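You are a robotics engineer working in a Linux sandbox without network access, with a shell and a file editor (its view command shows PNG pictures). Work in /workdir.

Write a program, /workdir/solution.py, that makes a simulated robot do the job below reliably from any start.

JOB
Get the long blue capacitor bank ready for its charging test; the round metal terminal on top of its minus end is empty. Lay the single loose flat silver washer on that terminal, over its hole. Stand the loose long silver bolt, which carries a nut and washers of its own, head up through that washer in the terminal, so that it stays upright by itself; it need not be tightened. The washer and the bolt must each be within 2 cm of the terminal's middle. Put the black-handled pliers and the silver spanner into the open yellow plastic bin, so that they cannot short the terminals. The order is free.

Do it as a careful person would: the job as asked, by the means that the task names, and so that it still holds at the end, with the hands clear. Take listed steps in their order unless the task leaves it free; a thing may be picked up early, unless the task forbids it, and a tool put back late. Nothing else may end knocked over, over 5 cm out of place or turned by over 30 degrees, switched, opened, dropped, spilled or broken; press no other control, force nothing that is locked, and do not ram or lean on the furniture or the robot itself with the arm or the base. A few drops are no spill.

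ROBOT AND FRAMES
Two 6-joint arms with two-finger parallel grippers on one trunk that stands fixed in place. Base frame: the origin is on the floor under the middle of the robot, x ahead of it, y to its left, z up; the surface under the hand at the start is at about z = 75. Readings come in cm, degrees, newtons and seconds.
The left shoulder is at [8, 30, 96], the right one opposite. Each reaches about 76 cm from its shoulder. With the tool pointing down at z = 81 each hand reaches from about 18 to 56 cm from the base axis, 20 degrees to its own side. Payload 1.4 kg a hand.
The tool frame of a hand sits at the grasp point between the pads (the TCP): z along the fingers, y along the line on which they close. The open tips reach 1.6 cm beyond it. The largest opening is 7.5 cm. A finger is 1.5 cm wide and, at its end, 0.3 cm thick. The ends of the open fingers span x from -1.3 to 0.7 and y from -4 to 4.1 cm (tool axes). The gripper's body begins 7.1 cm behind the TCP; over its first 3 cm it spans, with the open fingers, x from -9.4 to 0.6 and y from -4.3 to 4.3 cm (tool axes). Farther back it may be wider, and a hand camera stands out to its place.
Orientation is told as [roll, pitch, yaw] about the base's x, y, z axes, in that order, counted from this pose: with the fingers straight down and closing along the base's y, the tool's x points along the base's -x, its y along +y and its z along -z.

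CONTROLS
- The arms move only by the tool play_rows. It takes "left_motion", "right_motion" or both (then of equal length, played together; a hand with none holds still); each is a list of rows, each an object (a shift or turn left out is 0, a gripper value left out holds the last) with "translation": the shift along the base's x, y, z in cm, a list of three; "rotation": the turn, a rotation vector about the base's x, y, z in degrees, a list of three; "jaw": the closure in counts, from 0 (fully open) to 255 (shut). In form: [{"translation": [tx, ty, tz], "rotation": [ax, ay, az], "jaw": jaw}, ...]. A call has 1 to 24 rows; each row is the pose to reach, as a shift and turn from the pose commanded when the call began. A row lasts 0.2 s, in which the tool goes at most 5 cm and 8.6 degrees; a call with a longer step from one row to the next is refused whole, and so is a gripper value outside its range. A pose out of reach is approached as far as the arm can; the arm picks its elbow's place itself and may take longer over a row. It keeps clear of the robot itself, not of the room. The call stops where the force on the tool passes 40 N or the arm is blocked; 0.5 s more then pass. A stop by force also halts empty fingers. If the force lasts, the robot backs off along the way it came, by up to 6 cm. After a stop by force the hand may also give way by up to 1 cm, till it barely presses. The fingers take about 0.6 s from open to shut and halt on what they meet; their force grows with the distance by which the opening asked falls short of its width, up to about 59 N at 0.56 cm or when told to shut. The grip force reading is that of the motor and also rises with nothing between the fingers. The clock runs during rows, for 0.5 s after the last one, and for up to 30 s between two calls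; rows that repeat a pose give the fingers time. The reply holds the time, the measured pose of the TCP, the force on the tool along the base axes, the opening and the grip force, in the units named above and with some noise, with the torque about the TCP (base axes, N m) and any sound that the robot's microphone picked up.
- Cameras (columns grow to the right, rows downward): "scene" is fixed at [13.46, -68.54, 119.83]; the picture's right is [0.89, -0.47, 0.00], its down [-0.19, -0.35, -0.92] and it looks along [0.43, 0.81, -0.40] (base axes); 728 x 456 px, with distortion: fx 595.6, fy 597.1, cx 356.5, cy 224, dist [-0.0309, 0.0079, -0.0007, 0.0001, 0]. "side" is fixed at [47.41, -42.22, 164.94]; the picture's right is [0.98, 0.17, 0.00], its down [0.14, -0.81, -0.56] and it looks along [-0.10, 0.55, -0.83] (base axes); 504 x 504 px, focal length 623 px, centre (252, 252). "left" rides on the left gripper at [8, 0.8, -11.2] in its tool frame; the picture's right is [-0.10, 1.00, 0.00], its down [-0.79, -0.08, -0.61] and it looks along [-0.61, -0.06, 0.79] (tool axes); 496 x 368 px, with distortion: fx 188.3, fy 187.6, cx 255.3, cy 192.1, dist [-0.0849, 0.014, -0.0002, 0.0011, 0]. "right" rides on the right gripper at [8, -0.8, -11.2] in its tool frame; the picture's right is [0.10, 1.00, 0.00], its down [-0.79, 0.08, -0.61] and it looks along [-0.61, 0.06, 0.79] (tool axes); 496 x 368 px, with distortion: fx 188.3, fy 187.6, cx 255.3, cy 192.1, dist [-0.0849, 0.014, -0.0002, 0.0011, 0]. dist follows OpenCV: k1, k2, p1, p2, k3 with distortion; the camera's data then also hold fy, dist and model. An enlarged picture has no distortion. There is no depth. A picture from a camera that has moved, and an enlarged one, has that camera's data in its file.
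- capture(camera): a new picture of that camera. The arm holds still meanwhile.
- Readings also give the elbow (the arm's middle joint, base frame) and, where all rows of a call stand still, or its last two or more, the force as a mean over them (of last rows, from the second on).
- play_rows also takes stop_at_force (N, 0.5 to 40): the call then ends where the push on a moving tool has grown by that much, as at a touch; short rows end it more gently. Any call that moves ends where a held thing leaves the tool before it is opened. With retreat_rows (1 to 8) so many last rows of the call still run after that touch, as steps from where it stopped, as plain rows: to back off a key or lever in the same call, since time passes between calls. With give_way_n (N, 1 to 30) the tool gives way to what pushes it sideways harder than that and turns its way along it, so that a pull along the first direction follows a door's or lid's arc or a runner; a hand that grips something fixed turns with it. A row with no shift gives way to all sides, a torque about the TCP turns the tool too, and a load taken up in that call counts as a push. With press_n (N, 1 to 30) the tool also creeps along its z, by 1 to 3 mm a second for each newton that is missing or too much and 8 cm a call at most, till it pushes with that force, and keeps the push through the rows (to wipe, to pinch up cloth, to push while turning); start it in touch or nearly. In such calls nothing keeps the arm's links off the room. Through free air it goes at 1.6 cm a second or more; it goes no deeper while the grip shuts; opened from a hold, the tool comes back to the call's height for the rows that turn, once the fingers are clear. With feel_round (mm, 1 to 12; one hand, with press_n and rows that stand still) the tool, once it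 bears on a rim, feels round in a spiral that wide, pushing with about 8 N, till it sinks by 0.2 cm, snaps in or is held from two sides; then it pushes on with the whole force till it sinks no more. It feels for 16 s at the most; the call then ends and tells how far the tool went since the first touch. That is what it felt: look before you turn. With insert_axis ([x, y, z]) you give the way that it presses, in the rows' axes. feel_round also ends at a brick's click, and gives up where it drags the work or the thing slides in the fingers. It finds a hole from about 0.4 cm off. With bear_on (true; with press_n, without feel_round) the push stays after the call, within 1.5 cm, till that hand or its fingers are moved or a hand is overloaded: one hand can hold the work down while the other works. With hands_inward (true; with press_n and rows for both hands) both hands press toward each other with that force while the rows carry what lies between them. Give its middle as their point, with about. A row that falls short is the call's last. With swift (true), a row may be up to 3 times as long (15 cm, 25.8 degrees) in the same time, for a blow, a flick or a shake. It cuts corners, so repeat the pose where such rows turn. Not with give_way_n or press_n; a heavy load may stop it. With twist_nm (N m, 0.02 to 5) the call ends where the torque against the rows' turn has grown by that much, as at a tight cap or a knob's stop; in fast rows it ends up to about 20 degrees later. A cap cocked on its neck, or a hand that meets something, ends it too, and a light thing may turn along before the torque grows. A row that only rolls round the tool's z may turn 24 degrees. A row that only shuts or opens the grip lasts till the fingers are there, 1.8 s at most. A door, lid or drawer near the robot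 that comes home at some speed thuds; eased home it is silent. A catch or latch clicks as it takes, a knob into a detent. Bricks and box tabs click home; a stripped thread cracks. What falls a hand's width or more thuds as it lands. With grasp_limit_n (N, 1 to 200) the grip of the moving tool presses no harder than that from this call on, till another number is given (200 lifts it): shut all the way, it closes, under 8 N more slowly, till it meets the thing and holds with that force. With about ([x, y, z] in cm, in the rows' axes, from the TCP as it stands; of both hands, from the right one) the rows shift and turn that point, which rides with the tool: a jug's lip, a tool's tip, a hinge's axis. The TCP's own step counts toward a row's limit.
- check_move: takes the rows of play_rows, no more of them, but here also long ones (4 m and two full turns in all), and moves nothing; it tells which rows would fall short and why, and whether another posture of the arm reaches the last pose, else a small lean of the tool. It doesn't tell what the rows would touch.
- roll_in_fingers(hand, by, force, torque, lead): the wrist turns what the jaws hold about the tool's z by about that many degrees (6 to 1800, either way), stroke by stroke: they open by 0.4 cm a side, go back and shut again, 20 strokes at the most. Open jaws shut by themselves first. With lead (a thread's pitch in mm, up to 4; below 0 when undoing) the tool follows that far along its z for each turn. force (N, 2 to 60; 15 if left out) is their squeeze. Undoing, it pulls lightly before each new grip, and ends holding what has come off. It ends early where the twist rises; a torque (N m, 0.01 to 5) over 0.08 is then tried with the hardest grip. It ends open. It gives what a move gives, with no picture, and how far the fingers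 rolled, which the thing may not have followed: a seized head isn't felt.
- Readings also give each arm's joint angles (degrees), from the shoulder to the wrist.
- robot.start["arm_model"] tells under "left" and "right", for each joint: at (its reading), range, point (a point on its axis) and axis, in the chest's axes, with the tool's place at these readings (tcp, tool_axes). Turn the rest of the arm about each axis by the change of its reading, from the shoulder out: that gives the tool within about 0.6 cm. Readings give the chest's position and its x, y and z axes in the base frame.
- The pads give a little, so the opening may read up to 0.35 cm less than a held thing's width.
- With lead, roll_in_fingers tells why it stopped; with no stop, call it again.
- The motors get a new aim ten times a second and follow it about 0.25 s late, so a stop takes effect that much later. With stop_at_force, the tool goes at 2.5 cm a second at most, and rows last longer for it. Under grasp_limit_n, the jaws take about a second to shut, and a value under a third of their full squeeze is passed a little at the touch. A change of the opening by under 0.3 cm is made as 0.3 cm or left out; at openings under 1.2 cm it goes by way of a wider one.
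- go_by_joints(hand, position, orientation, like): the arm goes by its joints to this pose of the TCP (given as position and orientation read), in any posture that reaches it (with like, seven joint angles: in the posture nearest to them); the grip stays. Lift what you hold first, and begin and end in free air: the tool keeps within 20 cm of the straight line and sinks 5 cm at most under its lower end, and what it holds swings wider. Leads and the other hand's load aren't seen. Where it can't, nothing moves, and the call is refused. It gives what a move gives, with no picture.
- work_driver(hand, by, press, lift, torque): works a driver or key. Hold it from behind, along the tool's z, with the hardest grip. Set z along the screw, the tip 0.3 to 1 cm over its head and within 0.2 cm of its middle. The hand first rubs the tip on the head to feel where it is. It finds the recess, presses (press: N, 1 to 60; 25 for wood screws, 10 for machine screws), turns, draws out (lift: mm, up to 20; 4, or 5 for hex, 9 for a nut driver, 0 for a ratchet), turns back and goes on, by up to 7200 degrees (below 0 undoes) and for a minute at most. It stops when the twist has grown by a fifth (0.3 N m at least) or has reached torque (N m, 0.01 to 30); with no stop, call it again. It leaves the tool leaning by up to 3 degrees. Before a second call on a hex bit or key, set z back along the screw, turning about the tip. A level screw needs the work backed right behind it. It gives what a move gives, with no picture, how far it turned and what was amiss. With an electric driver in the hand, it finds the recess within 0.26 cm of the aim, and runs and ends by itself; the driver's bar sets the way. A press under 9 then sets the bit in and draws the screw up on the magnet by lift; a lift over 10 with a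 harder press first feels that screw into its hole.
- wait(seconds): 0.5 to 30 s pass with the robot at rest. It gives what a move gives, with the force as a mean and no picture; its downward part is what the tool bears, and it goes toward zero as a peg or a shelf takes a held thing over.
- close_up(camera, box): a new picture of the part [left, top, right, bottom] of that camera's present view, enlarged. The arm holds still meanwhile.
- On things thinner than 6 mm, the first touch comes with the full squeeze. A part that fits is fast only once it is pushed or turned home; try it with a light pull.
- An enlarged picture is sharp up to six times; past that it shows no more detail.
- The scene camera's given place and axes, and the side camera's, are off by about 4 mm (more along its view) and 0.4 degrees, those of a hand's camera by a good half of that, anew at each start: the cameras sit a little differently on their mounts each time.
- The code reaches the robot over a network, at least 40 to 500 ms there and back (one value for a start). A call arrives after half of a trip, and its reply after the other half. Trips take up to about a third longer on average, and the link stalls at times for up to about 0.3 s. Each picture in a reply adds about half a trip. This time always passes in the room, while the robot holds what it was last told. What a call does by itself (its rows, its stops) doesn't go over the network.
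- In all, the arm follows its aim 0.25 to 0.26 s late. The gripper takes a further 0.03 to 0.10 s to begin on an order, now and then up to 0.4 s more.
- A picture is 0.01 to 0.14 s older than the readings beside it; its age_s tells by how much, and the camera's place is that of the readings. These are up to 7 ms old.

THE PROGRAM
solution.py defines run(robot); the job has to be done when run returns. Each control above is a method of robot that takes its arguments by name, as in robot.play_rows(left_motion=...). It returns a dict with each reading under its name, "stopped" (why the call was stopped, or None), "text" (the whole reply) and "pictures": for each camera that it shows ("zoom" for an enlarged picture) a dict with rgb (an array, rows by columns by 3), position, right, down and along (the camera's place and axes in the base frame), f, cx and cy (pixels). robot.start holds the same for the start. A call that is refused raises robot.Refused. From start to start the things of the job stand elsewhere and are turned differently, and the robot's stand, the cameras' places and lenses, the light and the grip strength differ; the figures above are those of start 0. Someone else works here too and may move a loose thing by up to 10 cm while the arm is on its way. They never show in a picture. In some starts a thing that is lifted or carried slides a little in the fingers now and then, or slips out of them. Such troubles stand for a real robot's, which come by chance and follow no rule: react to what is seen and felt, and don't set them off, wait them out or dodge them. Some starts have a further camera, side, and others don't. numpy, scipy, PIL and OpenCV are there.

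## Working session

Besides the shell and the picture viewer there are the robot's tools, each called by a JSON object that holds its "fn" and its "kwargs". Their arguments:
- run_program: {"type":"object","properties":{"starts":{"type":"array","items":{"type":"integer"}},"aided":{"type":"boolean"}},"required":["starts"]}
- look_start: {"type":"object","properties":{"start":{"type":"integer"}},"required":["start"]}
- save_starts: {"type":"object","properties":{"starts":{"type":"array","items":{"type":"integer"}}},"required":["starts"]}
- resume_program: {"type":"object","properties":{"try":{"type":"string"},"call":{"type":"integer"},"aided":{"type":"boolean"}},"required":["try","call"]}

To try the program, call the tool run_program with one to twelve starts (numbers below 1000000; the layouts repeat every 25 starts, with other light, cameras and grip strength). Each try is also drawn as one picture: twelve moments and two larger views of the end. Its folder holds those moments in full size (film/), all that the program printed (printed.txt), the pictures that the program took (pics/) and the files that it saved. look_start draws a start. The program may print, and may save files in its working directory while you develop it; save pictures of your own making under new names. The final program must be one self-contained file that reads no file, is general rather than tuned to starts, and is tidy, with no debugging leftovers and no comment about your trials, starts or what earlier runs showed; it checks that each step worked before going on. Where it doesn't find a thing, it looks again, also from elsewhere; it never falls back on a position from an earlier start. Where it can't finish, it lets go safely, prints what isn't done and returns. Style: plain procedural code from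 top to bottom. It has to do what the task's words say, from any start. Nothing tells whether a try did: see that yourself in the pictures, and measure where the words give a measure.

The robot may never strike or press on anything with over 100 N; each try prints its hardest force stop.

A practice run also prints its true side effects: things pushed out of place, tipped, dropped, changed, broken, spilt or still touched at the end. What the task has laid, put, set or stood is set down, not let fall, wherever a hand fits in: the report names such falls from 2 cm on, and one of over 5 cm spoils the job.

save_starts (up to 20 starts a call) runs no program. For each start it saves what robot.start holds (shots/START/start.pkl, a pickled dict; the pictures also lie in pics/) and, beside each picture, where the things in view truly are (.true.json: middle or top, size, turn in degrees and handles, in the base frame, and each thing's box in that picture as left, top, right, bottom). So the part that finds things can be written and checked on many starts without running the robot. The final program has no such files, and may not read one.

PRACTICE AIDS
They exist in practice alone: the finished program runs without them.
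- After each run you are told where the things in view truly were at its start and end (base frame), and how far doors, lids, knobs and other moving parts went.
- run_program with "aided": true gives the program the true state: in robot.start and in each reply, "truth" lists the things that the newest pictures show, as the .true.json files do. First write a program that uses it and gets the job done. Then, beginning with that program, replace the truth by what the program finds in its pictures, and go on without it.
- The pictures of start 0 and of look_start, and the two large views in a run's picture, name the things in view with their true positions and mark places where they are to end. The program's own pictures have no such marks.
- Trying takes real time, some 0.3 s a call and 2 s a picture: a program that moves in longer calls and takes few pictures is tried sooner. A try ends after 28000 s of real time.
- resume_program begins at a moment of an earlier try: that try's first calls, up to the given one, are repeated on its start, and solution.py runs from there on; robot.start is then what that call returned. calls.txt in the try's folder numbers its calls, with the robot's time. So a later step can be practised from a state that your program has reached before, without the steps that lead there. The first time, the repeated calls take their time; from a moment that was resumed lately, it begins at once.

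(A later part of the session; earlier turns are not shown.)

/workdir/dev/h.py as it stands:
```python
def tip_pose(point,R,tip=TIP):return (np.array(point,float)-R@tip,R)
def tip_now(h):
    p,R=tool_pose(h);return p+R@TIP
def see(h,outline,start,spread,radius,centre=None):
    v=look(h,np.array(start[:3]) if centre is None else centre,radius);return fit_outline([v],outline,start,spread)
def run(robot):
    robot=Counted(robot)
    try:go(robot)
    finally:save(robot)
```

View /workdir/pics/m.png

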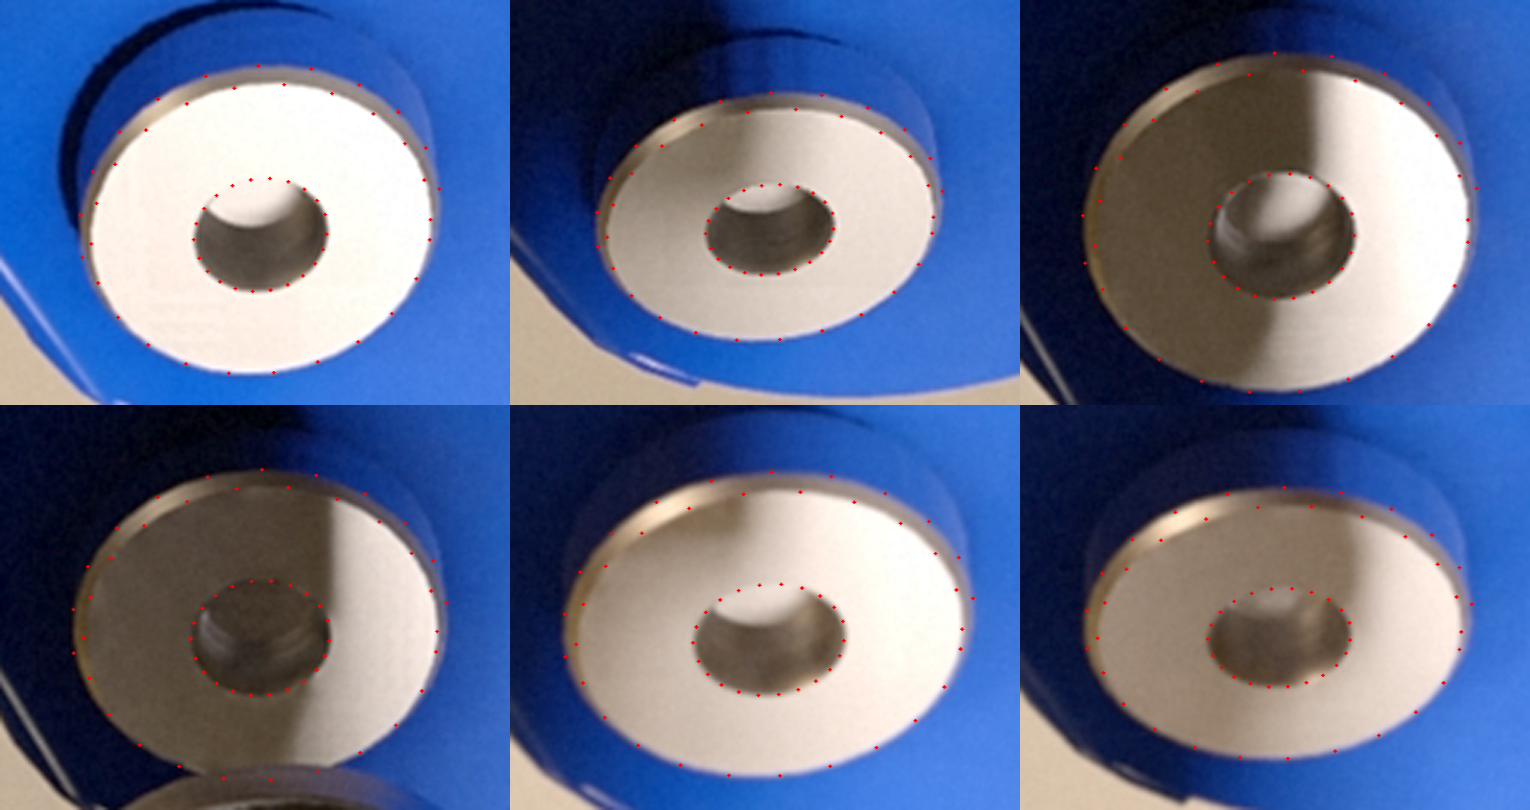

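```bash
cd /workdir && ls . src dev tools runs && cat mk.sh && cat src/a_head.py src/b_arm.py
```

```text
.:
dev
layouts.py
mk.sh
pics
runs
shots
solution.py
src
start0
tools

dev:
base.py
cal1.py
cal2.py
dbg.py
e1.py
e2.py
e3.py
e4.py
e5.py
e6.py
e7.py
fit.py
fittest.py
h.py
lib.py
mv.py
pnp0.py
reach.py
recal.py
sfm.py
sfm_005_start1.pkl
sfm_005_start2.pkl
sfm_005_start3.pkl
v.py

runs:
003_start0
004_start0
005_start1
005_start2
005_start3
006_start2
007_start0
007_start1
007_start2
007_start3
007_start4
007_start5
007_start6
007_start7
008_start11
008_start14
008_start17
008_start3
008_start8
009_start1
009_start3
010_start1
011_start3
012_start1
012_start3

src:
a_head.py
b_arm.py
c_cam.py
d_fit.py
e_things.py

tools:
mont.py
v.py
#!/bin/bash
cd /workdir; cat src/[a-y]_*.py dev/dbg.py dev/h.py dev/$1.py > solution.py
"""Washer and bolt onto the bank's empty terminal; pliers and spanner into the bin.

Lengths are in cm and angles in degrees. A pose is a pair (position, rotation matrix).
Poses are true ones, in the base frame, unless they are called "read".
"""
from types import SimpleNamespace

import cv2
import numpy as np
from scipy.optimize import least_squares, minimize
from scipy.spatial.transform import Rotation

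UP = np.array([0.0, 0.0, 1.0])
TOOL_DOWN = np.diag([-1.0, 1.0, -1.0])
JOINTS = [0, 1, 3, 4, 5, 6]                                 # the third reading is a dummy
JOINT_LAG = np.array([0.17, 0.6, 0.35, 0.4, 0.3, 0.3])      # how far friction holds a joint back
FULL_OPENING = 7.5
TIP = np.array([0.48, 0.0, 1.6])                            # the fingertips' corner toward the camera, tool frame


class Failed(Exception):
    """A step could not be done."""


# ---------------------------------------------------------------- geometry

def turn(vector):
    return cv2.Rodrigues(np.radians(np.asarray(vector, float)))[0]


def turn_vector(rotation):
    return Rotation.from_matrix(rotation).as_rotvec(degrees=True)


def attitude(yaw, pitch=0.0, roll=0.0):
    """Tool rotation; with pitch the fingers lean from straight down toward the heading yaw."""
    return turn([0, 0, yaw]) @ turn([0, -pitch, 0]) @ turn([roll, 0, 0]) @ TOOL_DOWN


def heading(yaw):
    return np.array([np.cos(np.radians(yaw)), np.sin(np.radians(yaw)), 0.0])


def bearing(vector):
    return np.degrees(np.arctan2(vector[1], vector[0]))


def unit(vector):
    return vector / np.linalg.norm(vector, axis=-1, keepdims=True)


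def nearest_rotation(columns):
    u, _, v = np.linalg.svd(np.array(columns, float).T)
    return u @ v


def between(start, end, step, swing):
    """Poses from start (left out) to end on a straight line."""
    shift, vector = end[0] - start[0], turn_vector(end[1] @ start[1].T)
    count = int(max(np.linalg.norm(shift) / step, np.linalg.norm(vector) / swing)) + 1
    return [(start[0] + shift * k / count, turn(vector * k / count) @ start[1])
            for k in range(1, count + 1)]


# ---------------------------------------------------------------- arms

def make_hand(robot, name):
    start = robot.start
    model = start["arm_model"][name]
    chest, axes = np.array(start["chest position"]), nearest_rotation(start["chest axes"])
    hand = SimpleNamespace(
        robot=robot, name=name, reading=start,
        home=np.array(model["at"])[JOINTS], limits=np.array(model["range"])[JOINTS],
        pivots=np.array(model["point"])[JOINTS] @ axes.T + chest,
        axes=unit(np.array(model["axis"])[JOINTS] @ axes.T),
        tcp=axes @ model["tcp"] + chest, tool=axes @ nearest_rotation(model["tool_axes"]),
        offsets=np.zeros(6), sag=np.zeros(6), base_shift=np.zeros(3),
        mount_shift=np.zeros(3), mount_turn=np.eye(3), holding=None)
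    hand.aim = position, rotation = read_pose(hand)
    picture = start["pictures"][name]
    hand.lens = {key: picture[key] for key in ("f", "fy", "cx", "cy", "dist")}
    hand.frame = picture["rgb"].shape[1::-1]
    hand.camera = (rotation.T @ (picture["position"] - position), rotation.T @ picture_axes(picture))
    return hand


def read_pose(hand):
    angles = hand.reading[hand.name + "_orientation"]
    return (np.array(hand.reading[hand.name + "_position"], float),
            Rotation.from_euler("xyz", angles, degrees=True).as_matrix() @ TOOL_DOWN)


def read_joints(hand):
    return np.array(hand.reading[hand.name + "_joint angles"])[JOINTS]


def opening(hand):
    return hand.reading[hand.name + "_width"]


def forward(hand, joints):
    """Tool pose, and each joint's pivot and axis, at these joint angles."""
    rotation, shift, pivots, axes = np.eye(3), np.zeros(3), [], []
    for pivot, axis, angle in zip(hand.pivots, hand.axes, joints - hand.home):
        pivots.append(rotation @ pivot + shift)
        axes.append(rotation @ axis)
        rotation = rotation @ turn(axis * angle)
        shift = pivots[-1] - rotation @ pivot
    return rotation @ hand.tcp + shift, rotation @ hand.tool, np.array(pivots), np.array(axes)


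def inverse(hand, pose, joints=None):
    """Joint angles for a pose, or None where it is out of reach."""
    if joints is None:
        joints = hand.home.copy()
    weight = np.array([1, 1, 1, 0.3, 0.3, 0.3])
    for _ in range(25):
        position, rotation, pivots, axes = forward(hand, joints)
        swing = np.degrees(cv2.Rodrigues(pose[1] @ rotation.T)[0].ravel())
        error = weight * np.r_[pose[0] - position, swing]
        if np.abs(error).max() < 0.002:
            return joints
        jacobian = weight[:, None] * np.c_[np.radians(np.cross(axes, position - pivots)), axes].T
        step = np.linalg.solve(jacobian.T @ jacobian + 1e-5 * np.eye(6), jacobian.T @ error)
        joints = np.clip(joints + step * min(1, 20 / np.abs(step).max()), *hand.limits.T)
    return None


def pose_error(hand, joints):
    """Shift and turn from the read pose of the tool to its true pose at these joint readings."""
    position, rotation, pivots, axes = forward(hand, joints)
    hand_weight = position + rotation @ [-4.4, 0, -14]
    load = np.cross(hand_weight - pivots, axes)[:, 2] / 40
    true_position, true_rotation = forward(hand, joints + hand.offsets + hand.sag * load)[:2]
    return true_position + hand.base_shift - position, true_rotation @ rotation.T


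def to_true(hand, pose, joints):
    shift, rotation = pose_error(hand, joints)
    return pose[0] + shift, rotation @ pose[1]


def to_read(hand, pose):
    """The read pose and joint readings at which the tool truly has this pose, or None."""
    joints, read = inverse(hand, pose), pose
    for _ in range(2):
        if joints is None:
            return None
        shift, rotation = pose_error(hand, joints)
        read = (pose[0] - shift, rotation.T @ pose[1])
        joints = inverse(hand, read, joints)
    return None if joints is None else (read, joints)


def reach_margin(hand, pose):
    """Degrees left to the nearest joint limit at a pose; negative where it is out of reach."""
    found = to_read(hand, pose)
    if found is None:
        return -1.0
    return min((found[1] - hand.limits[:, 0]).min(), (hand.limits[:, 1] - found[1]).min())


def tool_pose(hand):
    return to_true(hand, read_pose(hand), read_joints(hand))


def play(hand, poses, jaw=None, **options):
    """Sends read poses as rows. Tells whether they all ran."""
    for first in range(0, len(poses), 24):
        rows = [{"translation": (position - hand.aim[0]).tolist(),
                 "rotation": turn_vector(rotation @ hand.aim[1].T).tolist(),
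                 **({} if jaw is None else {"jaw": jaw})}
                for position, rotation in poses[first:first + 24]]
        hand.reading = hand.robot.play_rows(**{hand.name + "_motion": rows}, **options)
        if hand.reading["stopped"] or "out of reach" in hand.reading["text"]:
            hand.aim = read_pose(hand)
            return False
        hand.aim = poses[first + len(rows) - 1]
    return True


def move(hand, *waypoints, step=3.0, **options):
    """Goes on straight lines through true poses. Tells whether it got through."""
    poses = [hand.aim]
    for waypoint in waypoints:
        found = to_read(hand, waypoint)
        if found is None:
            raise Failed("a pose is out of reach")
        poses += between(poses[-1], found[0], step, min(7.0, 3 * step))
    return play(hand, poses[1:] + poses[-1:], **options)


def come_to_rest(hand):
    for _ in range(8):
        before = read_pose(hand)[0]
        hand.reading = hand.robot.wait(seconds=0.5)
        if np.linalg.norm(read_pose(hand)[0] - before) < 0.04:
            return


def settle(hand, pose, point=np.zeros(3), tolerance=(0.06, 0.12), tries=8):
    """Nudges the joints past their friction till a point of the tool lies where the pose puts it.

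    The tolerances are sideways and in height. Returns what is left of the way.
    """
    found = to_read(hand, pose)
    if found is None:
        raise Failed("a pose is out of reach")
    read, goal = found
    push = JOINT_LAG.copy()
    for attempt in range(tries + 1):
        position, rotation = read_pose(hand)
        left = read[0] + read[1] @ point - position - rotation @ point
        if attempt == tries or (np.hypot(*left[:2]) < tolerance[0] and abs(left[2]) < tolerance[1]):
            break
        behind = goal - inverse_near(hand, (position, rotation), goal)
        if attempt:
            stuck = (behind * before > 0) & (np.abs(behind) > 0.08)
            push = np.clip(push * np.where(stuck, 1.2, 0.85), 0.6 * JOINT_LAG, 2 * JOINT_LAG)
        before = behind
        beyond = forward(hand, goal + np.sign(behind) * push * (np.abs(behind) > 0.08))[:2]
        play(hand, between(hand.aim, beyond, 1.0, 3.0) + [beyond, read])
    return left


def inverse_near(hand, pose, joints):
    found = inverse(hand, pose, joints)
    return read_joints(hand) if found is None else found


def set_jaw(hand, width, force=200):
    """Opens or shuts the fingers to a width, pressing no harder than the force."""
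    jaw = int(round(255 * (1 - width / FULL_OPENING)))
    play(hand, [hand.aim] * 4, jaw=jaw, grasp_limit_n=force)
    return opening(hand)
```

```bash
cd /workdir && cat src/c_cam.py src/d_fit.py src/e_things.py
```

```text
# ---------------------------------------------------------------- cameras

def picture_axes(picture):
    return nearest_rotation([picture["right"], picture["down"], picture["along"]])


def make_view(picture):
    return SimpleNamespace(
        rgb=picture["rgb"], position=np.array(picture["position"], float), axes=picture_axes(picture),
        focal=np.array([picture["f"], picture.get("fy", picture["f"])]),
        centre=np.array([picture["cx"], picture["cy"]]) - 0.5, dist=np.array(picture.get("dist", np.zeros(5))),
        hand=None)


def camera_pose(hand, tool):
    mount = TIP + hand.mount_turn @ (hand.camera[0] + hand.mount_shift - TIP)
    return tool[0] + tool[1] @ mount, tool[1] @ hand.mount_turn @ hand.camera[1]


def place_view(view):
    """Gives a hand camera's view the true poses of the tool and of the camera."""
    view.tool = to_true(view.hand, view.read, view.joints)
    view.position, view.axes = camera_pose(view.hand, view.tool)


def hand_view(hand, picture):
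    view = make_view(picture)
    rotation = view.axes @ hand.camera[1].T
    view.hand, view.joints, view.opening = hand, read_joints(hand), opening(hand)
    view.read = (view.position - rotation @ hand.camera[0], rotation)
    place_view(view)
    return view


def look(hand, target=None, radius=0.0):
    """A picture from the hand's camera: the whole view, or enlarged to a radius round a target."""
    come_to_rest(hand)
    if target is None:
        return hand_view(hand, hand.robot.capture(camera=hand.name)["pictures"][hand.name])
    position, axes = camera_pose(hand, tool_pose(hand))
    whole = SimpleNamespace(
        position=position, axes=axes, focal=np.array([hand.lens["f"], hand.lens["fy"]]),
        centre=np.array([hand.lens["cx"], hand.lens["cy"]]), dist=np.array(hand.lens["dist"]))
    frame = np.array(hand.frame, float)
    height = hand.lens["f"] * radius / np.linalg.norm(target - whole.position)
    half = frame / frame[1] * np.clip(height, frame[1] / 12, frame[1] / 2.05)
    middle = np.clip(project(whole, target), half, frame - half)
    box = [int(round(edge)) for edge in (*(middle - half), *(middle + half))]
    return hand_view(hand, hand.robot.close_up(camera=hand.name, box=box)["pictures"]["zoom"])


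def project(view, points):
    """Pixels of points; those behind the camera or far outside its view land far off the picture."""
    local = (points - view.position) @ view.axes
    plane = local[..., :2] / np.maximum(local[..., 2:], 1e-3)
    if view.dist.any():
        k1, k2, p1, p2 = view.dist[:4]
        plane = np.clip(plane, -3, 3)
        x, y = plane[..., 0], plane[..., 1]
        r2 = x * x + y * y
        gain = 1 + k1 * r2 + k2 * r2 * r2
        plane = np.stack([x * gain + 2 * p1 * x * y + p2 * (r2 + 2 * x * x),
                          y * gain + 2 * p2 * x * y + p1 * (r2 + 2 * y * y)], axis=-1)
    return np.clip(plane * view.focal + view.centre, -9999, 9999)


def sight_lines(view, pixels):
    """Directions of pixels in the camera's own axes, scaled to a depth of one."""
    plane = (np.asarray(pixels, float).reshape(-1, 1, 2) - view.centre) / view.focal
    plane = cv2.undistortPointsIter(plane, np.eye(3), view.dist, None, None, (3, 30, 1e-9))
    return np.c_[plane.reshape(-1, 2), np.ones(len(plane))]


def at_height(view, pixels, height):
    lines = sight_lines(view, pixels) @ view.axes.T
    return view.position + lines * (height - view.position[2]) / lines[:, 2:]


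# ---------------------------------------------------------------- calibration

# Finger sections in the tool frame: z, x of the edge away from the camera, thickness.
FINGER = np.array([[1.6, -0.62, 0.3], [0.2, -1.8, 0.55], [-1.8, -3.6, 1.2], [-3.7, -5.8, 1.9], [-5.5, -9.2, 2.6]])


def own_hand_mask(view):
    """255 where a hand camera sees the room, 0 where it sees its own gripper."""
    mask = np.full(view.rgb.shape[:2], 255, np.uint8)
    if view.hand is None:
        return mask
    parts = [[(x, y, z) for x in (-9.4, 0.6) for y in (-6.0, 6.0) for z in (-6.3, -10.5)],
             [(x, y, z) for x in (-7.5, -1.0) for y in (-3.5, 3.5) for z in (-10.0, -17.0)]]
    for side in (-1, 1):
        corners = [[(x, side * (view.opening / 2 + y), z) for x in (back, TIP[0] + 0.04) for y in (-0.04, thick + 0.05)]
                   for z, back, thick in FINGER + [0.04, 0, 0]]
        parts += [upper + lower for upper, lower in zip(corners, corners[1:])]
    for part in parts:
        pixels = project(view, view.tool[0] + np.array(part) @ view.tool[1].T)
        cv2.fillConvexPoly(mask, cv2.convexHull(np.int32(pixels)), 0)
    return cv2.erode(mask, np.ones((5, 5), np.uint8))


def feature_matches(views):
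    """Rows of: both views' numbers, both sight lines, and the match's uncertainty in pixels."""
    sift, features, rows = cv2.SIFT_create(contrastThreshold=0.02, enable_precise_upscale=True), [], []
    for view in views:
        grey = (255 * (cv2.cvtColor(view.rgb, cv2.COLOR_RGB2GRAY) / 255) ** 0.6).astype(np.uint8)
        points, words = sift.detectAndCompute(grey, own_hand_mask(view))
        features.append((sight_lines(view, [point.pt for point in points]),
                         np.sqrt(words / words.sum(1, keepdims=True)), np.array([point.size for point in points])))
    for i, (lines_i, words_i, sizes_i) in enumerate(features):
        for j, (lines_j, words_j, sizes_j) in enumerate(features[:i]):
            likeness = words_i @ words_j.T
            best, ranked = likeness.argmax(1), np.sort(likeness, axis=1)
            clear = 1 - ranked[:, -1] < 0.5 * (1 - ranked[:, -2])
            a = np.flatnonzero(clear & (likeness.argmax(0)[best] == np.arange(len(best))))
            if len(a) >= 12:
                b = best[a]
                rows.append(np.c_[[i] * len(a), [j] * len(a), lines_i[a], lines_j[b],
                                  0.3 + 0.025 * (sizes_i[a] + sizes_j[b])])
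    return np.vstack(rows) if rows else np.zeros((0, 9))


def calibrate(hands, views):
    """Finds the joint offsets, sag and camera mounts with which the views' sight lines meet."""
    matches = feature_matches(views)
    first, second = matches[:, 0].astype(int), matches[:, 1].astype(int)

    def apply(values):
        for hand, own in zip(hands, values.reshape(len(hands), -1)):
            hand.offsets = own[:6] * [0.5, 0.7, 0.8, 3, 3, 3]
            hand.sag = np.r_[0, [0.42, 0.78, 2.3, 1.6] + own[6:10] * [0.15, 0.3, 0.5, 0.4], 0]
            hand.mount_turn = turn(0.2 * own[10:13])
            hand.base_shift = np.zeros(3)
            hand.base_shift = 0.25 * own[13:16] - pose_error(hand, hand.home)[0]
        for view in views:
            place_view(view)

    def misses(values):
        apply(values)
        positions, axes = np.array([view.position for view in views]), np.array([view.axes for view in views])
        a = np.einsum("nij,nj->ni", axes[first], matches[:, 2:5])
        b = np.einsum("nij,nj->ni", axes[second], matches[:, 5:8])
        base = positions[second] - positions[first]
        across_a, across_b = np.cross(base, a), np.cross(base, b)
        spread = np.sqrt((across_a ** 2).sum(1) + (across_b ** 2).sum(1))
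        return (across_a * b).sum(1) / spread * views[0].focal[0] / matches[:, 8]

    def residuals(values, scale):
        miss = misses(values)
        return np.r_[np.sign(miss) * scale * np.sqrt(np.log1p((miss / scale) ** 2)) / 2, values]

    values = np.zeros(16 * len(hands))
    for scale, tolerance in ((10, 1e-2), (3, 1e-3), (1, 1e-5)):
        values = least_squares(residuals, values, args=(scale,), ftol=tolerance).x
    met = np.abs(misses(values)) < 1.5
    owner = np.array([hands.index(view.hand) for view in views])
    return [int((met & (owner[first] == k) & (owner[second] == k)).sum()) for k in range(len(hands))]


# Survey poses of the left hand (x, y, z, yaw, pitch, roll); the right hand's are mirrored.
SURVEY = [(30, 30, 100, 0, 0, 0), (30, 19, 100, -10, 0, 0), (27, 7, 100, -25, 3, 0), (32, 12, 100, -55, 8, 0),
          (37, 19, 101, -30, 14, 10), (44, 18, 99, -15, 36, 0), (43, 7, 102, -15, 26, -8), (37, 9, 100, 18, 15, 0),
          (32, 14, 100, 45, 8, 0), (26, 22, 98, 12, 14, 0)]


def survey(hand):
    """Pictures of the bench from many sides. On the way, measures where the camera sits on the hand."""
    side, views, tips = np.sign(hand.tcp[1]), [], []
    for number, (x, y, z, yaw, pitch, roll) in enumerate(SURVEY):
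        move(hand, (np.array([x, side * y, z], float), attitude(side * yaw, pitch, side * roll)), step=4.0)
        views.append(look(hand))
        if number in (2, 5, 6):
            tips.append(look(hand, views[-1].tool[0], 4.0))
    hand.mount_shift, share = fit_outline(tips, fingertip_outline, np.zeros(3), [0.25] * 3, masked=False)
    if share < 0.4:
        raise Failed(f"the {hand.name} camera does not show the fingertips")
    park(hand)
    return views


def park(hand):
    side = np.sign(hand.tcp[1])
    move(hand, (np.array([28.0, side * 32, 101.0]), attitude(0, 10)), step=4.0)


# ---------------------------------------------------------------- outlines

def edge_field(rgb, blur=1.2):
    """For each pixel, how clear an edge is there, as a vector at twice the angle of its normal."""
    shade = cv2.GaussianBlur(np.sqrt(rgb.astype(np.float32) + 4), (0, 0), blur)
    dx, dy = cv2.Sobel(shade, cv2.CV_32F, 1, 0), cv2.Sobel(shade, cv2.CV_32F, 0, 1)
    field = np.dstack([(dx * dx - dy * dy).sum(2), 2 * (dx * dy).sum(2)])
    strength = np.sqrt(np.linalg.norm(field, axis=2)) + 1e-4
    ridge = cv2.morphologyEx(strength, cv2.MORPH_TOPHAT, np.ones((9, 9), np.uint8)) + 1e-4
    peak = cv2.dilate(ridge, np.ones((5, 5), np.uint8))
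    grain = max(np.percentile(strength, 40), 0.15)
    return field * ((ridge / strength) ** 2 / (peak * np.hypot(peak, 8 * grain)))[..., None]


def strokes(*lines):
    """The short strokes, as pairs of points, that make up some lines of points."""
    return np.concatenate([np.stack([line[:-1], line[1:]], axis=1) for line in lines])


def polyline(corners, counts):
    corners = np.array(corners, float)
    return np.vstack([np.linspace(a, b, count, endpoint=False)
                      for a, b, count in zip(corners, corners[1:], np.resize(counts, len(corners) - 1))] + [corners[-1:]])


def arc(view, centre, axis, radius, start=-180, end=180):
    """Part of a circle; its angles count from the side that faces the camera."""
    across = unit(np.cross(axis, view.position - centre))
    angles = np.radians(np.linspace(start, end, (end - start) // 8 + 1))[:, None]
    return centre + radius * (np.cos(angles) * np.cross(across, axis) + np.sin(angles) * across)


def flanks(view, start, end, radius, count):
    """The two lines that bound a rod in a view."""
    across = radius * unit(np.cross(end - start, view.position - start))
    return [np.linspace(start, end, count) + side * across for side in (-1, 1)]


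def outline_pixels(view, outline):
    """Middles of an outline's strokes in a view, and their normals in the form of an edge field."""
    ends = project(view, outline)
    x, y = unit(ends[:, 1] - ends[:, 0] + 1e-9).T
    return ends.mean(1), np.c_[y * y - x * x, -2 * x * y]


def sample(field, pixels):
    return cv2.remap(field, np.float32(pixels), None, cv2.INTER_LINEAR)


def fit_outline(views, outline, start, spread, masked=True):
    """Searches round the start for the values with which outline(values, view) lies on the views' edges.

    Returns them, and the share of the visible outline that finds an edge.
    """
    random = np.random.default_rng(0)
    masks = [np.float32(own_hand_mask(view) > 0 if masked else np.ones(view.rgb.shape[:2])) for view in views]
    fields = [edge_field(view.rgb) * mask[..., None] for view, mask in zip(views, masks)]
    start, steps = np.array(start, float), np.diag(np.array(spread, float))
    crowd, leader = random.normal(size=(12000, len(start))), np.zeros(len(start))
    for blur in (3.0, 2.5, 2.0, 1.5, 1.0, 0.7, 0.4, 0.2):
        scores, stiffness = -0.001 * (crowd ** 2).sum(1), 4 * np.eye(len(start))
        for view, field in zip(views, fields):
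            values = start + leader @ steps
            pixels, normals = outline_pixels(view, outline(values, view))
            slopes = np.array([project(view, outline(values + step / 10, view)).mean(1) - pixels for step in steps]) * 10
            soft = cv2.GaussianBlur(field, (0, 0), blur) * np.hypot(1, blur / 1.2) if blur > 0.8 else field
            found = sample(soft, pixels + np.tensordot(crowd - leader, slopes, 1))
            scores += found.reshape(len(crowd), -1) @ normals.ravel() / len(pixels) / len(views)
            angles = np.arctan2(normals[:, 1], normals[:, 0]) / 2
            across = slopes[..., 0] * np.cos(angles) + slopes[..., 1] * np.sin(angles)
            stiffness += across @ across.T / len(pixels) / len(views) / blur ** 2
        best = crowd[np.argsort(-scores)[:30]]
        leader = best[0]
        crowd = np.repeat(best, 80, axis=0)
        crowd += random.multivariate_normal(0 * leader, np.linalg.inv(stiffness), len(crowd))
        crowd[::80] = best
    values, found, seen = start + np.median(best, axis=0) @ steps, 0, 0
    for view, field, mask in zip(views, fields, masks):
        pixels, normals = outline_pixels(view, outline(values, view))
        found += (sample(field, pixels[None])[0] * normals).sum()
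        seen += max(sample(mask, pixels[None]).sum(), len(pixels) / 3)
    return values, found / seen


# ---------------------------------------------------------------- things

def fingertip_outline(shift, view):
    lines = [polyline([(0.47, 0.31, 1.45), (0.48, 0.53, 0.2)], 16), polyline([(0.48, 0.12, 1.6), (0.48, 0.23, 1.6)], 6),
             polyline([(0.2, 0.01, 1.58), (-0.62, 0.01, 1.6), (-1.38, 0.0, 0.7)], 8)]
    lines = [(line + [0, view.opening / 2, 0]) * [1, side, 1] for line in lines for side in (-1, 1)]
    return view.tool[0] + (strokes(*lines) - shift) @ view.tool[1].T


WASHER_HEIGHT = 0.25
BOLT_LENGTH, BOLT_FLANGE = 6.8, 6.2                         # heights above the bolt's tip


def tilted(slopes):
    return unit(np.r_[slopes, 1.0])


def washer_outline(values, view):
    """Values: the middle of its top face, and the slopes of its axis."""
    top, axis = values[:3], tilted(values[3:5])
    rounded, low = top - 0.025 * axis, top - WASHER_HEIGHT * axis
    return strokes(arc(view, top, axis, 1.19, 88, 272), arc(view, rounded, axis, 1.187, -72, 72),
                   arc(view, low, axis, 1.203, -88, 88), arc(view, top, axis, 0.621, -88, 88),
                   arc(view, rounded, axis, 0.634, 112, 248), arc(view, low, axis, 0.624, 132, 228))


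def terminal_outline(values, view):
    """Values: the middle of its top face, and the slopes of its axis."""
    top, axis = values[:3], tilted(values[3:5])
    return strokes(arc(view, top, axis, 1.04), arc(view, top, axis, 0.407))


def bolt_outline(values, view):
    """Values: its tip, the slopes of its axis, and the heading of a flat of its head."""
    tip, axis = values[:3], tilted(values[3:5])
    corner = unit(np.cross(heading(values[5]), axis))
    hexagon = [tip + 6.71 * axis + 0.7 * turn(60 * k * axis) @ corner for k in range(7)]
    return np.concatenate([
        strokes(arc(view, tip + 0.92 * axis, axis, 1.35, -136, 136), arc(view, tip + 0.66 * axis, axis, 1.35, -48, 48),
                *flanks(view, tip + 2.4 * axis, tip + 4.8 * axis, 0.38, 12),
                arc(view, tip + 6.16 * axis, axis, 0.875, -96, 96), polyline(hexagon, 4)),
        strokes(arc(view, tip + 6.8 * axis, axis, 0.525))[::2]])
```

```bash
cd /workdir && cat dev/dbg.py dev/h.py dev/e7.py dev/e6.py dev/lib.py tools/v.py
```

```text
import pickle,os
LOG=[];TAG=[''];CALLS=[0];FITS=[]
_look=look
def look(hand,target=None,radius=0.0,tag=None):
    v=_look(hand,target,radius);v.tag=tag or TAG[0];v.target=target;v.fits=[];v.call=CALLS[0];v.truth=TRUTH[0];LOG.append(v);return v
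_fit=fit_outline
def fit_outline(views,outline,start,spread,masked=True):
    x,q=_fit(views,outline,start,spread,masked)
    for v in views:
        if hasattr(v,'fits'):v.fits.append((outline.__name__,x,q,project(v,outline(x,v).mean(1))))
    return x,q
TRUTH=[None]
class Counted:
    def __init__(s,r):s.r=r;s.start=r.start;s.Refused=r.Refused
    def __getattr__(s,k):
        f=getattr(s.r,k)
        def g(**a):
            CALLS[0]+=1;o=f(**a)
            if o.get('truth'):TRUTH[0]=o['truth']
            if o.get('stopped') or 'hear' in o.get('text','') :print('   call',CALLS[0],k,'stopped:',o.get('stopped'))
            return o
        return g
def truth(robot,name):
    for t in (TRUTH[0] or [])+robot.start.get('truth',[]):
        if t['name']==name:return t
def bare(h):return SimpleNamespace(**{k:x for k,x in vars(h).items() if k not in('robot','reading')})
def save(robot,**extra):
    out=[]
    for v in LOG:
        d=dict(vars(v));h=d.pop('hand');d['hand']=bare(h) if h else None
        out.append(SimpleNamespace(**d))
    pickle.dump(dict(views=out,truth=robot.start.get('truth'),**extra),open('log.pkl','wb'))
def checkpoint(name,hands,**state):
    print('checkpoint',name,'call',CALLS[0]);pickle.dump(([bare(h) for h in hands],state,CALLS[0]),open(name+'.pkl','wb'))
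def restore(robot,path):
    hands,state,CALLS[0]=pickle.load(open(path,'rb'))
    r=robot.wait(seconds=.5)
    for h in hands:h.robot=robot;h.reading=r
    return hands,state
np.set_printoptions(precision=2,suppress=True,linewidth=200)
def tip_pose(point,R,tip=TIP):return (np.array(point,float)-R@tip,R)
def tip_now(h):
    p,R=tool_pose(h);return p+R@TIP
def see(h,outline,start,spread,radius,centre=None):
    v=look(h,np.array(start[:3]) if centre is None else centre,radius);return fit_outline([v],outline,start,spread)
def run(robot):
    robot=Counted(robot)
    try:go(robot)
    finally:save(robot)
def go(robot):
    L=make_hand(robot,'left')
    move(L,(L.tcp+[0,0,6],L.tool),(np.array([L.tcp[0]-3,L.tcp[1],100]),attitude(0,8)))
    TAG[0]='survey';views=survey(L);print(calibrate([L],views),L.offsets,L.sag,L.mount_shift)
    W=np.array(truth(robot,'washer')['centre']);B=np.array(truth(robot,'minus terminal bolt')['centre']);T=W+[-7.2,8.2,14.2];B[2]=75
    ok=lambda X,y,p:reach_margin(L,tip_pose(X,attitude(y,p)))>5
    pitch=next(p for p in range(11,50,3) if all(ok(X,-10,p) for X in(W,W+8*UP,T,T+4*UP)));print('pitch',pitch)
    R=attitude(-10,pitch);Rh=attitude(-10,max(pitch,30)+8);H=heading(-10)
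    TAG[0]='term';set_jaw(L,3.3)
    move(L,tip_pose(T+[-4,-3,9],Rh),tip_pose(T+4*UP,R))
    t,q=see(L,terminal_outline,np.r_[T,0,0],[.5,.5,.4,.01,.01],3);print('term',t[:3]-T,t[3:],q);T=t[:3]
    TAG[0]='washer'
    move(L,tip_pose(np.r_[W[:2]-[3,0],T[2]+4],Rh),tip_pose(W+8*UP,R))
    w,q=see(L,washer_outline,np.r_[W+.15*UP,0,0],[.5,.5,.4,.01,.01],3);print('washer',w[:3]-W,q)
    for d in(2,.2):
        goal=tip_pose(w[:3]+d*UP-.25*H,R);move(L,goal,step=1);left=settle(L,goal,TIP,tries=4)
        w,q=see(L,washer_outline,w,[.15,.15,.15,.01,.01],2.5);print(d,'left',left,'washer',w[:3]-W,round(q,2),'tip-w',tip_now(L)-w[:3])
    move(L,tip_pose(w[:3]-2*UP-.25*H,R),step=.3)
    w,q=see(L,washer_outline,w,[.15,.15,.15,.01,.01],2.5);print('down',round(q,2),'tip-w',tip_now(L)-w[:3],L.reading['left_ft_force'])
    print('width',set_jaw(L,0,5),set_jaw(L,0,12),L.reading['left_gripper_force'])
    w,q=see(L,washer_outline,w,[.25,.25,.15,.03,.03],2.5);print('washer',w[:3]-W,w[3:],round(q,2),'tip-w',tip_now(L)-w[:3])
    p,Q=tool_pose(L);held=Q.T@(w[:3]-p);print(held)
    move(L,(p+3*UP,Q),step=1);move(L,tip_pose(W+8*UP,R));p,Q=tool_pose(L)
    w,q=see(L,washer_outline,np.r_[p+Q@held,0,0],[.15,.15,.15,.05,.05],2.5);p,Q=tool_pose(L);held=Q.T@(w[:3]-p);print('held',held,w[3:],q,opening(L))
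    move(L,tip_pose(np.r_[W[:2]-[3,0],T[2]+4],Rh),tip_pose(T+4*UP,R));TAG[0]='place'
    for d in(3,1.8):
        goal=tip_pose(T+(d+.25)*UP,R,held);move(L,goal,step=1);left=settle(L,goal,held,tries=2)
        v=look(L,T+d/2*UP,3);t,q=fit_outline([v],terminal_outline,np.r_[T,0,0],[.15,.15,.15,.01,.01]);p,Q=v.tool
        w,q2=fit_outline([v],washer_outline,np.r_[p+Q@held,0,0],[.1,.1,.1,.05,.05]);held=Q.T@(w[:3]-p)
        print(d,left,'term',t[:3]-T,round(q,2),'held',held,w[3:],round(q2,2))
        if q>.5:T=t[:3]
    for d in(.3,.05):
        goal=tip_pose(T+(d+.25)*UP,R,held);move(L,goal,step=.5);left=settle(L,goal,held,tries=6);print(d,left)
    look(L,T,2.5);set_jaw(L,3.3)
    w,q=see(L,washer_outline,np.r_[T+.25*UP,0,0],[.2,.2,.15,.03,.03],2.5);print('laid',w[:3]-T,w[3:],q)
    p,Q=tool_pose(L);move(L,(p+4*UP,Q),step=1)
    w,q=see(L,washer_outline,np.r_[T+.25*UP,0,0],[.2,.2,.15,.03,.03],2.5);print('laid',w[:3]-T,w[3:],q)
    checkpoint('laid',[L],T=T,w=w,B=B,pitch=pitch)
    TAG[0]='bolt'
    pitch=next(p for p in range(11,50,3) if all(ok(X,-10,p) for X in(T+6*UP,T+10*UP)));print('pitch',pitch)
    move(L,tip_pose(T+[-3,0,8],Rh),tip_pose(B+22*UP,attitude(-40,pitch)),tip_pose(B+13*UP,attitude(-50,pitch)))
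    b,q=see(L,bolt_outline,np.r_[B,0,0,0],[.4,.4,.25,.015,.015,20],4.5,B+4*UP);print('bolt',b[:3]-B,b[3:],q)
    yaw=(b[5]+30+80)%60-80;print('yaw',yaw);Rb=attitude(yaw,pitch)
    for d in(9,7.4,6.35):
        goal=tip_pose(b[:3]+d*tilted(b[3:5])-.4*heading(yaw),Rb);move(L,goal,step=1);left=settle(L,goal,TIP,tries=2 if d>8 else 6)
        b,q=see(L,bolt_outline,b,[.15,.15,.15,.01,.01,4],3.5,b[:3]+4*UP);print(d,left,'bolt',b[:3]-B,b[3:],round(q,2),'tip-head',tip_now(L)-b[:3]-6.2*tilted(b[3:5]))
    checkpoint('at_bolt',[L],T=T,w=w,b=b,pitch=pitch)
    print('width',set_jaw(L,1.9,5),set_jaw(L,0,5),set_jaw(L,0,200),L.reading['left_gripper_force'])
    b,q=see(L,bolt_outline,b,[.15,.15,.15,.03,.03,4],3.5,b[:3]+4*UP);print('bolt',b[:3]-B,b[3:],round(q,2),'tip-head',tip_now(L)-b[:3]-6.2*tilted(b[3:5]))
    def in_hand(held):
        v=look(L,tool_pose(L)[0]-2.5*UP,4);p,Q=v.tool;a=Q@held[1]
        b,q=fit_outline([v],bolt_outline,np.r_[p+Q@held[0],a[:2]/a[2],bearing(-Q[:,0])+30],[.2,.2,.15,.03,.03,4])
        held=(Q.T@(b[:3]-p),Q.T@tilted(b[3:5]));print('held',*held,b[3:5],round(q,2),opening(L));return held
    p,Q=tool_pose(L);held=(Q.T@(b[:3]-p),Q.T@tilted(b[3:5]))
    move(L,(p+3*UP,Q),step=1);held=in_hand(held)
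    move(L,tip_pose(np.r_[B[:2],T[2]+10],attitude(-30,pitch)),tip_pose(T+2.8*UP,attitude(-10,pitch),held[0]));held=in_hand(held)
    checkpoint('hover',[L],T=T,w=w,held=held,pitch=pitch)
def go(robot):
    run_='009_start1' if robot.start['left_position'][0]<52 else '009_start3'
    (L,),S=restore(robot,f'/workdir/runs/{run_}/at_washer.pkl');w=S['w'];TAG[0]='washer'
    a=L.aim;z0=w[:3].copy()
    for k in range(1,9):
        play(L,[(a[0]-.2*k*UP,a[1])]*2);print(k,tip_now(L)-z0,L.reading['left_ft_force'])
    w,q=see(L,washer_outline,w,[.15,.15,.15,.01,.01],2.5);print('tip-w',tip_now(L)-w[:3],q)
    for width,f in((3,5),(2.6,5),(0,5),(0,12)):
        print('width',set_jaw(L,width,f),L.reading['left_gripper_force'],tip_now(L)-z0,L.reading['left_ft_force'])
        w,q=see(L,washer_outline,w,[.15,.15,.15,.05,.05],2.5);print('   washer',w[:3]-z0,w[3:],round(q,2),'tip-w',tip_now(L)-w[:3])
    p,Q=tool_pose(L);held=Q.T@(w[:3]-p);print(held)
    move(L,(p+3*UP,Q),step=1);p,Q=tool_pose(L)
    w,q=see(L,washer_outline,np.r_[p+Q@held,0,0],[.15,.15,.15,.1,.1],2.5);p,Q=tool_pose(L);held=Q.T@(w[:3]-p);print('held',held,w[3:],q,opening(L))
import sys,pickle,glob,os
sys.path.insert(0,'/workdir/tools')
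from mont import mont
src=''.join(open(f).read() for f in sorted(glob.glob('/workdir/src/[a-y]_*.py')))
exec(compile(src,'SRC','exec'))
open('/tmp/SRC.py','w').write(src)
np.set_printoptions(precision=2,suppress=True,linewidth=200)
def load(run):
    d=pickle.load(open(f'/workdir/runs/{run}/log.pkl','rb'))
    d['T']={t['name']:t for t in (d.get('truth') or [])}
    if run[:3] in('007','008'):
        for v in d['views']: v.centre=v.centre-0.5
    hs={}
    for v in d['views']:
        if v.hand is not None: v.hand=hs.setdefault(v.hand.name,v.hand)
    d['hands']=hs
    return d
RUNS=['007_start1','007_start5','007_start6','008_start3','008_start8','008_start11','008_start14','008_start17']
def tagged(d,tag): return [v for v in d['views'] if v.tag==tag]

def show(ims,cols,w,labels=None,out='/workdir/pics/m.png'):
    ims=[np.ascontiguousarray(i[...,::-1] if i.ndim==3 else np.dstack([i]*3)) for i in ims]
    mont(ims,cols,w,out,labels)
def bright(v,g=0.55): return (255*(v.rgb/255.)**g).astype(np.uint8)
def dots(im,px,col=(255,0,0),r=1):
    for p in np.reshape(px,(-1,2)):
        if abs(p).max()<5000: cv2.circle(im,(int(round(p[0]*16)),int(round(p[1]*16))),int(r*16),col,-1,cv2.LINE_AA,4)
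    return im
def cal(r): return pickle.load(open(f'/tmp/{r}.pkl','rb'))
# python3 tools/v.py cols width RUN:tag[,tag][:slice] ...
exec(open('/workdir/dev/lib.py').read())
cols,w=int(sys.argv[1]),int(sys.argv[2]);ims=[];lab=[]
for a in sys.argv[3:]:
    run,tags,*sl=a.split(':',2);d=load(run)
    vs=[v for v in d['views'] if v.tag in tags.split(',')]
    if sl: vs=eval('vs['+sl[0]+']')
    for v in vs:
        im=bright(v,.7)
        for k,f in enumerate(v.fits): dots(im,f[3][::2],[(255,0,0),(0,255,0),(255,0,255)][k%3],.9)
        ims.append(im);lab.append(f"{run[4:]} {v.tag} {v.call} "+' '.join('%.2f'%f[2] for f in v.fits))
show(ims,cols,w,lab)
```

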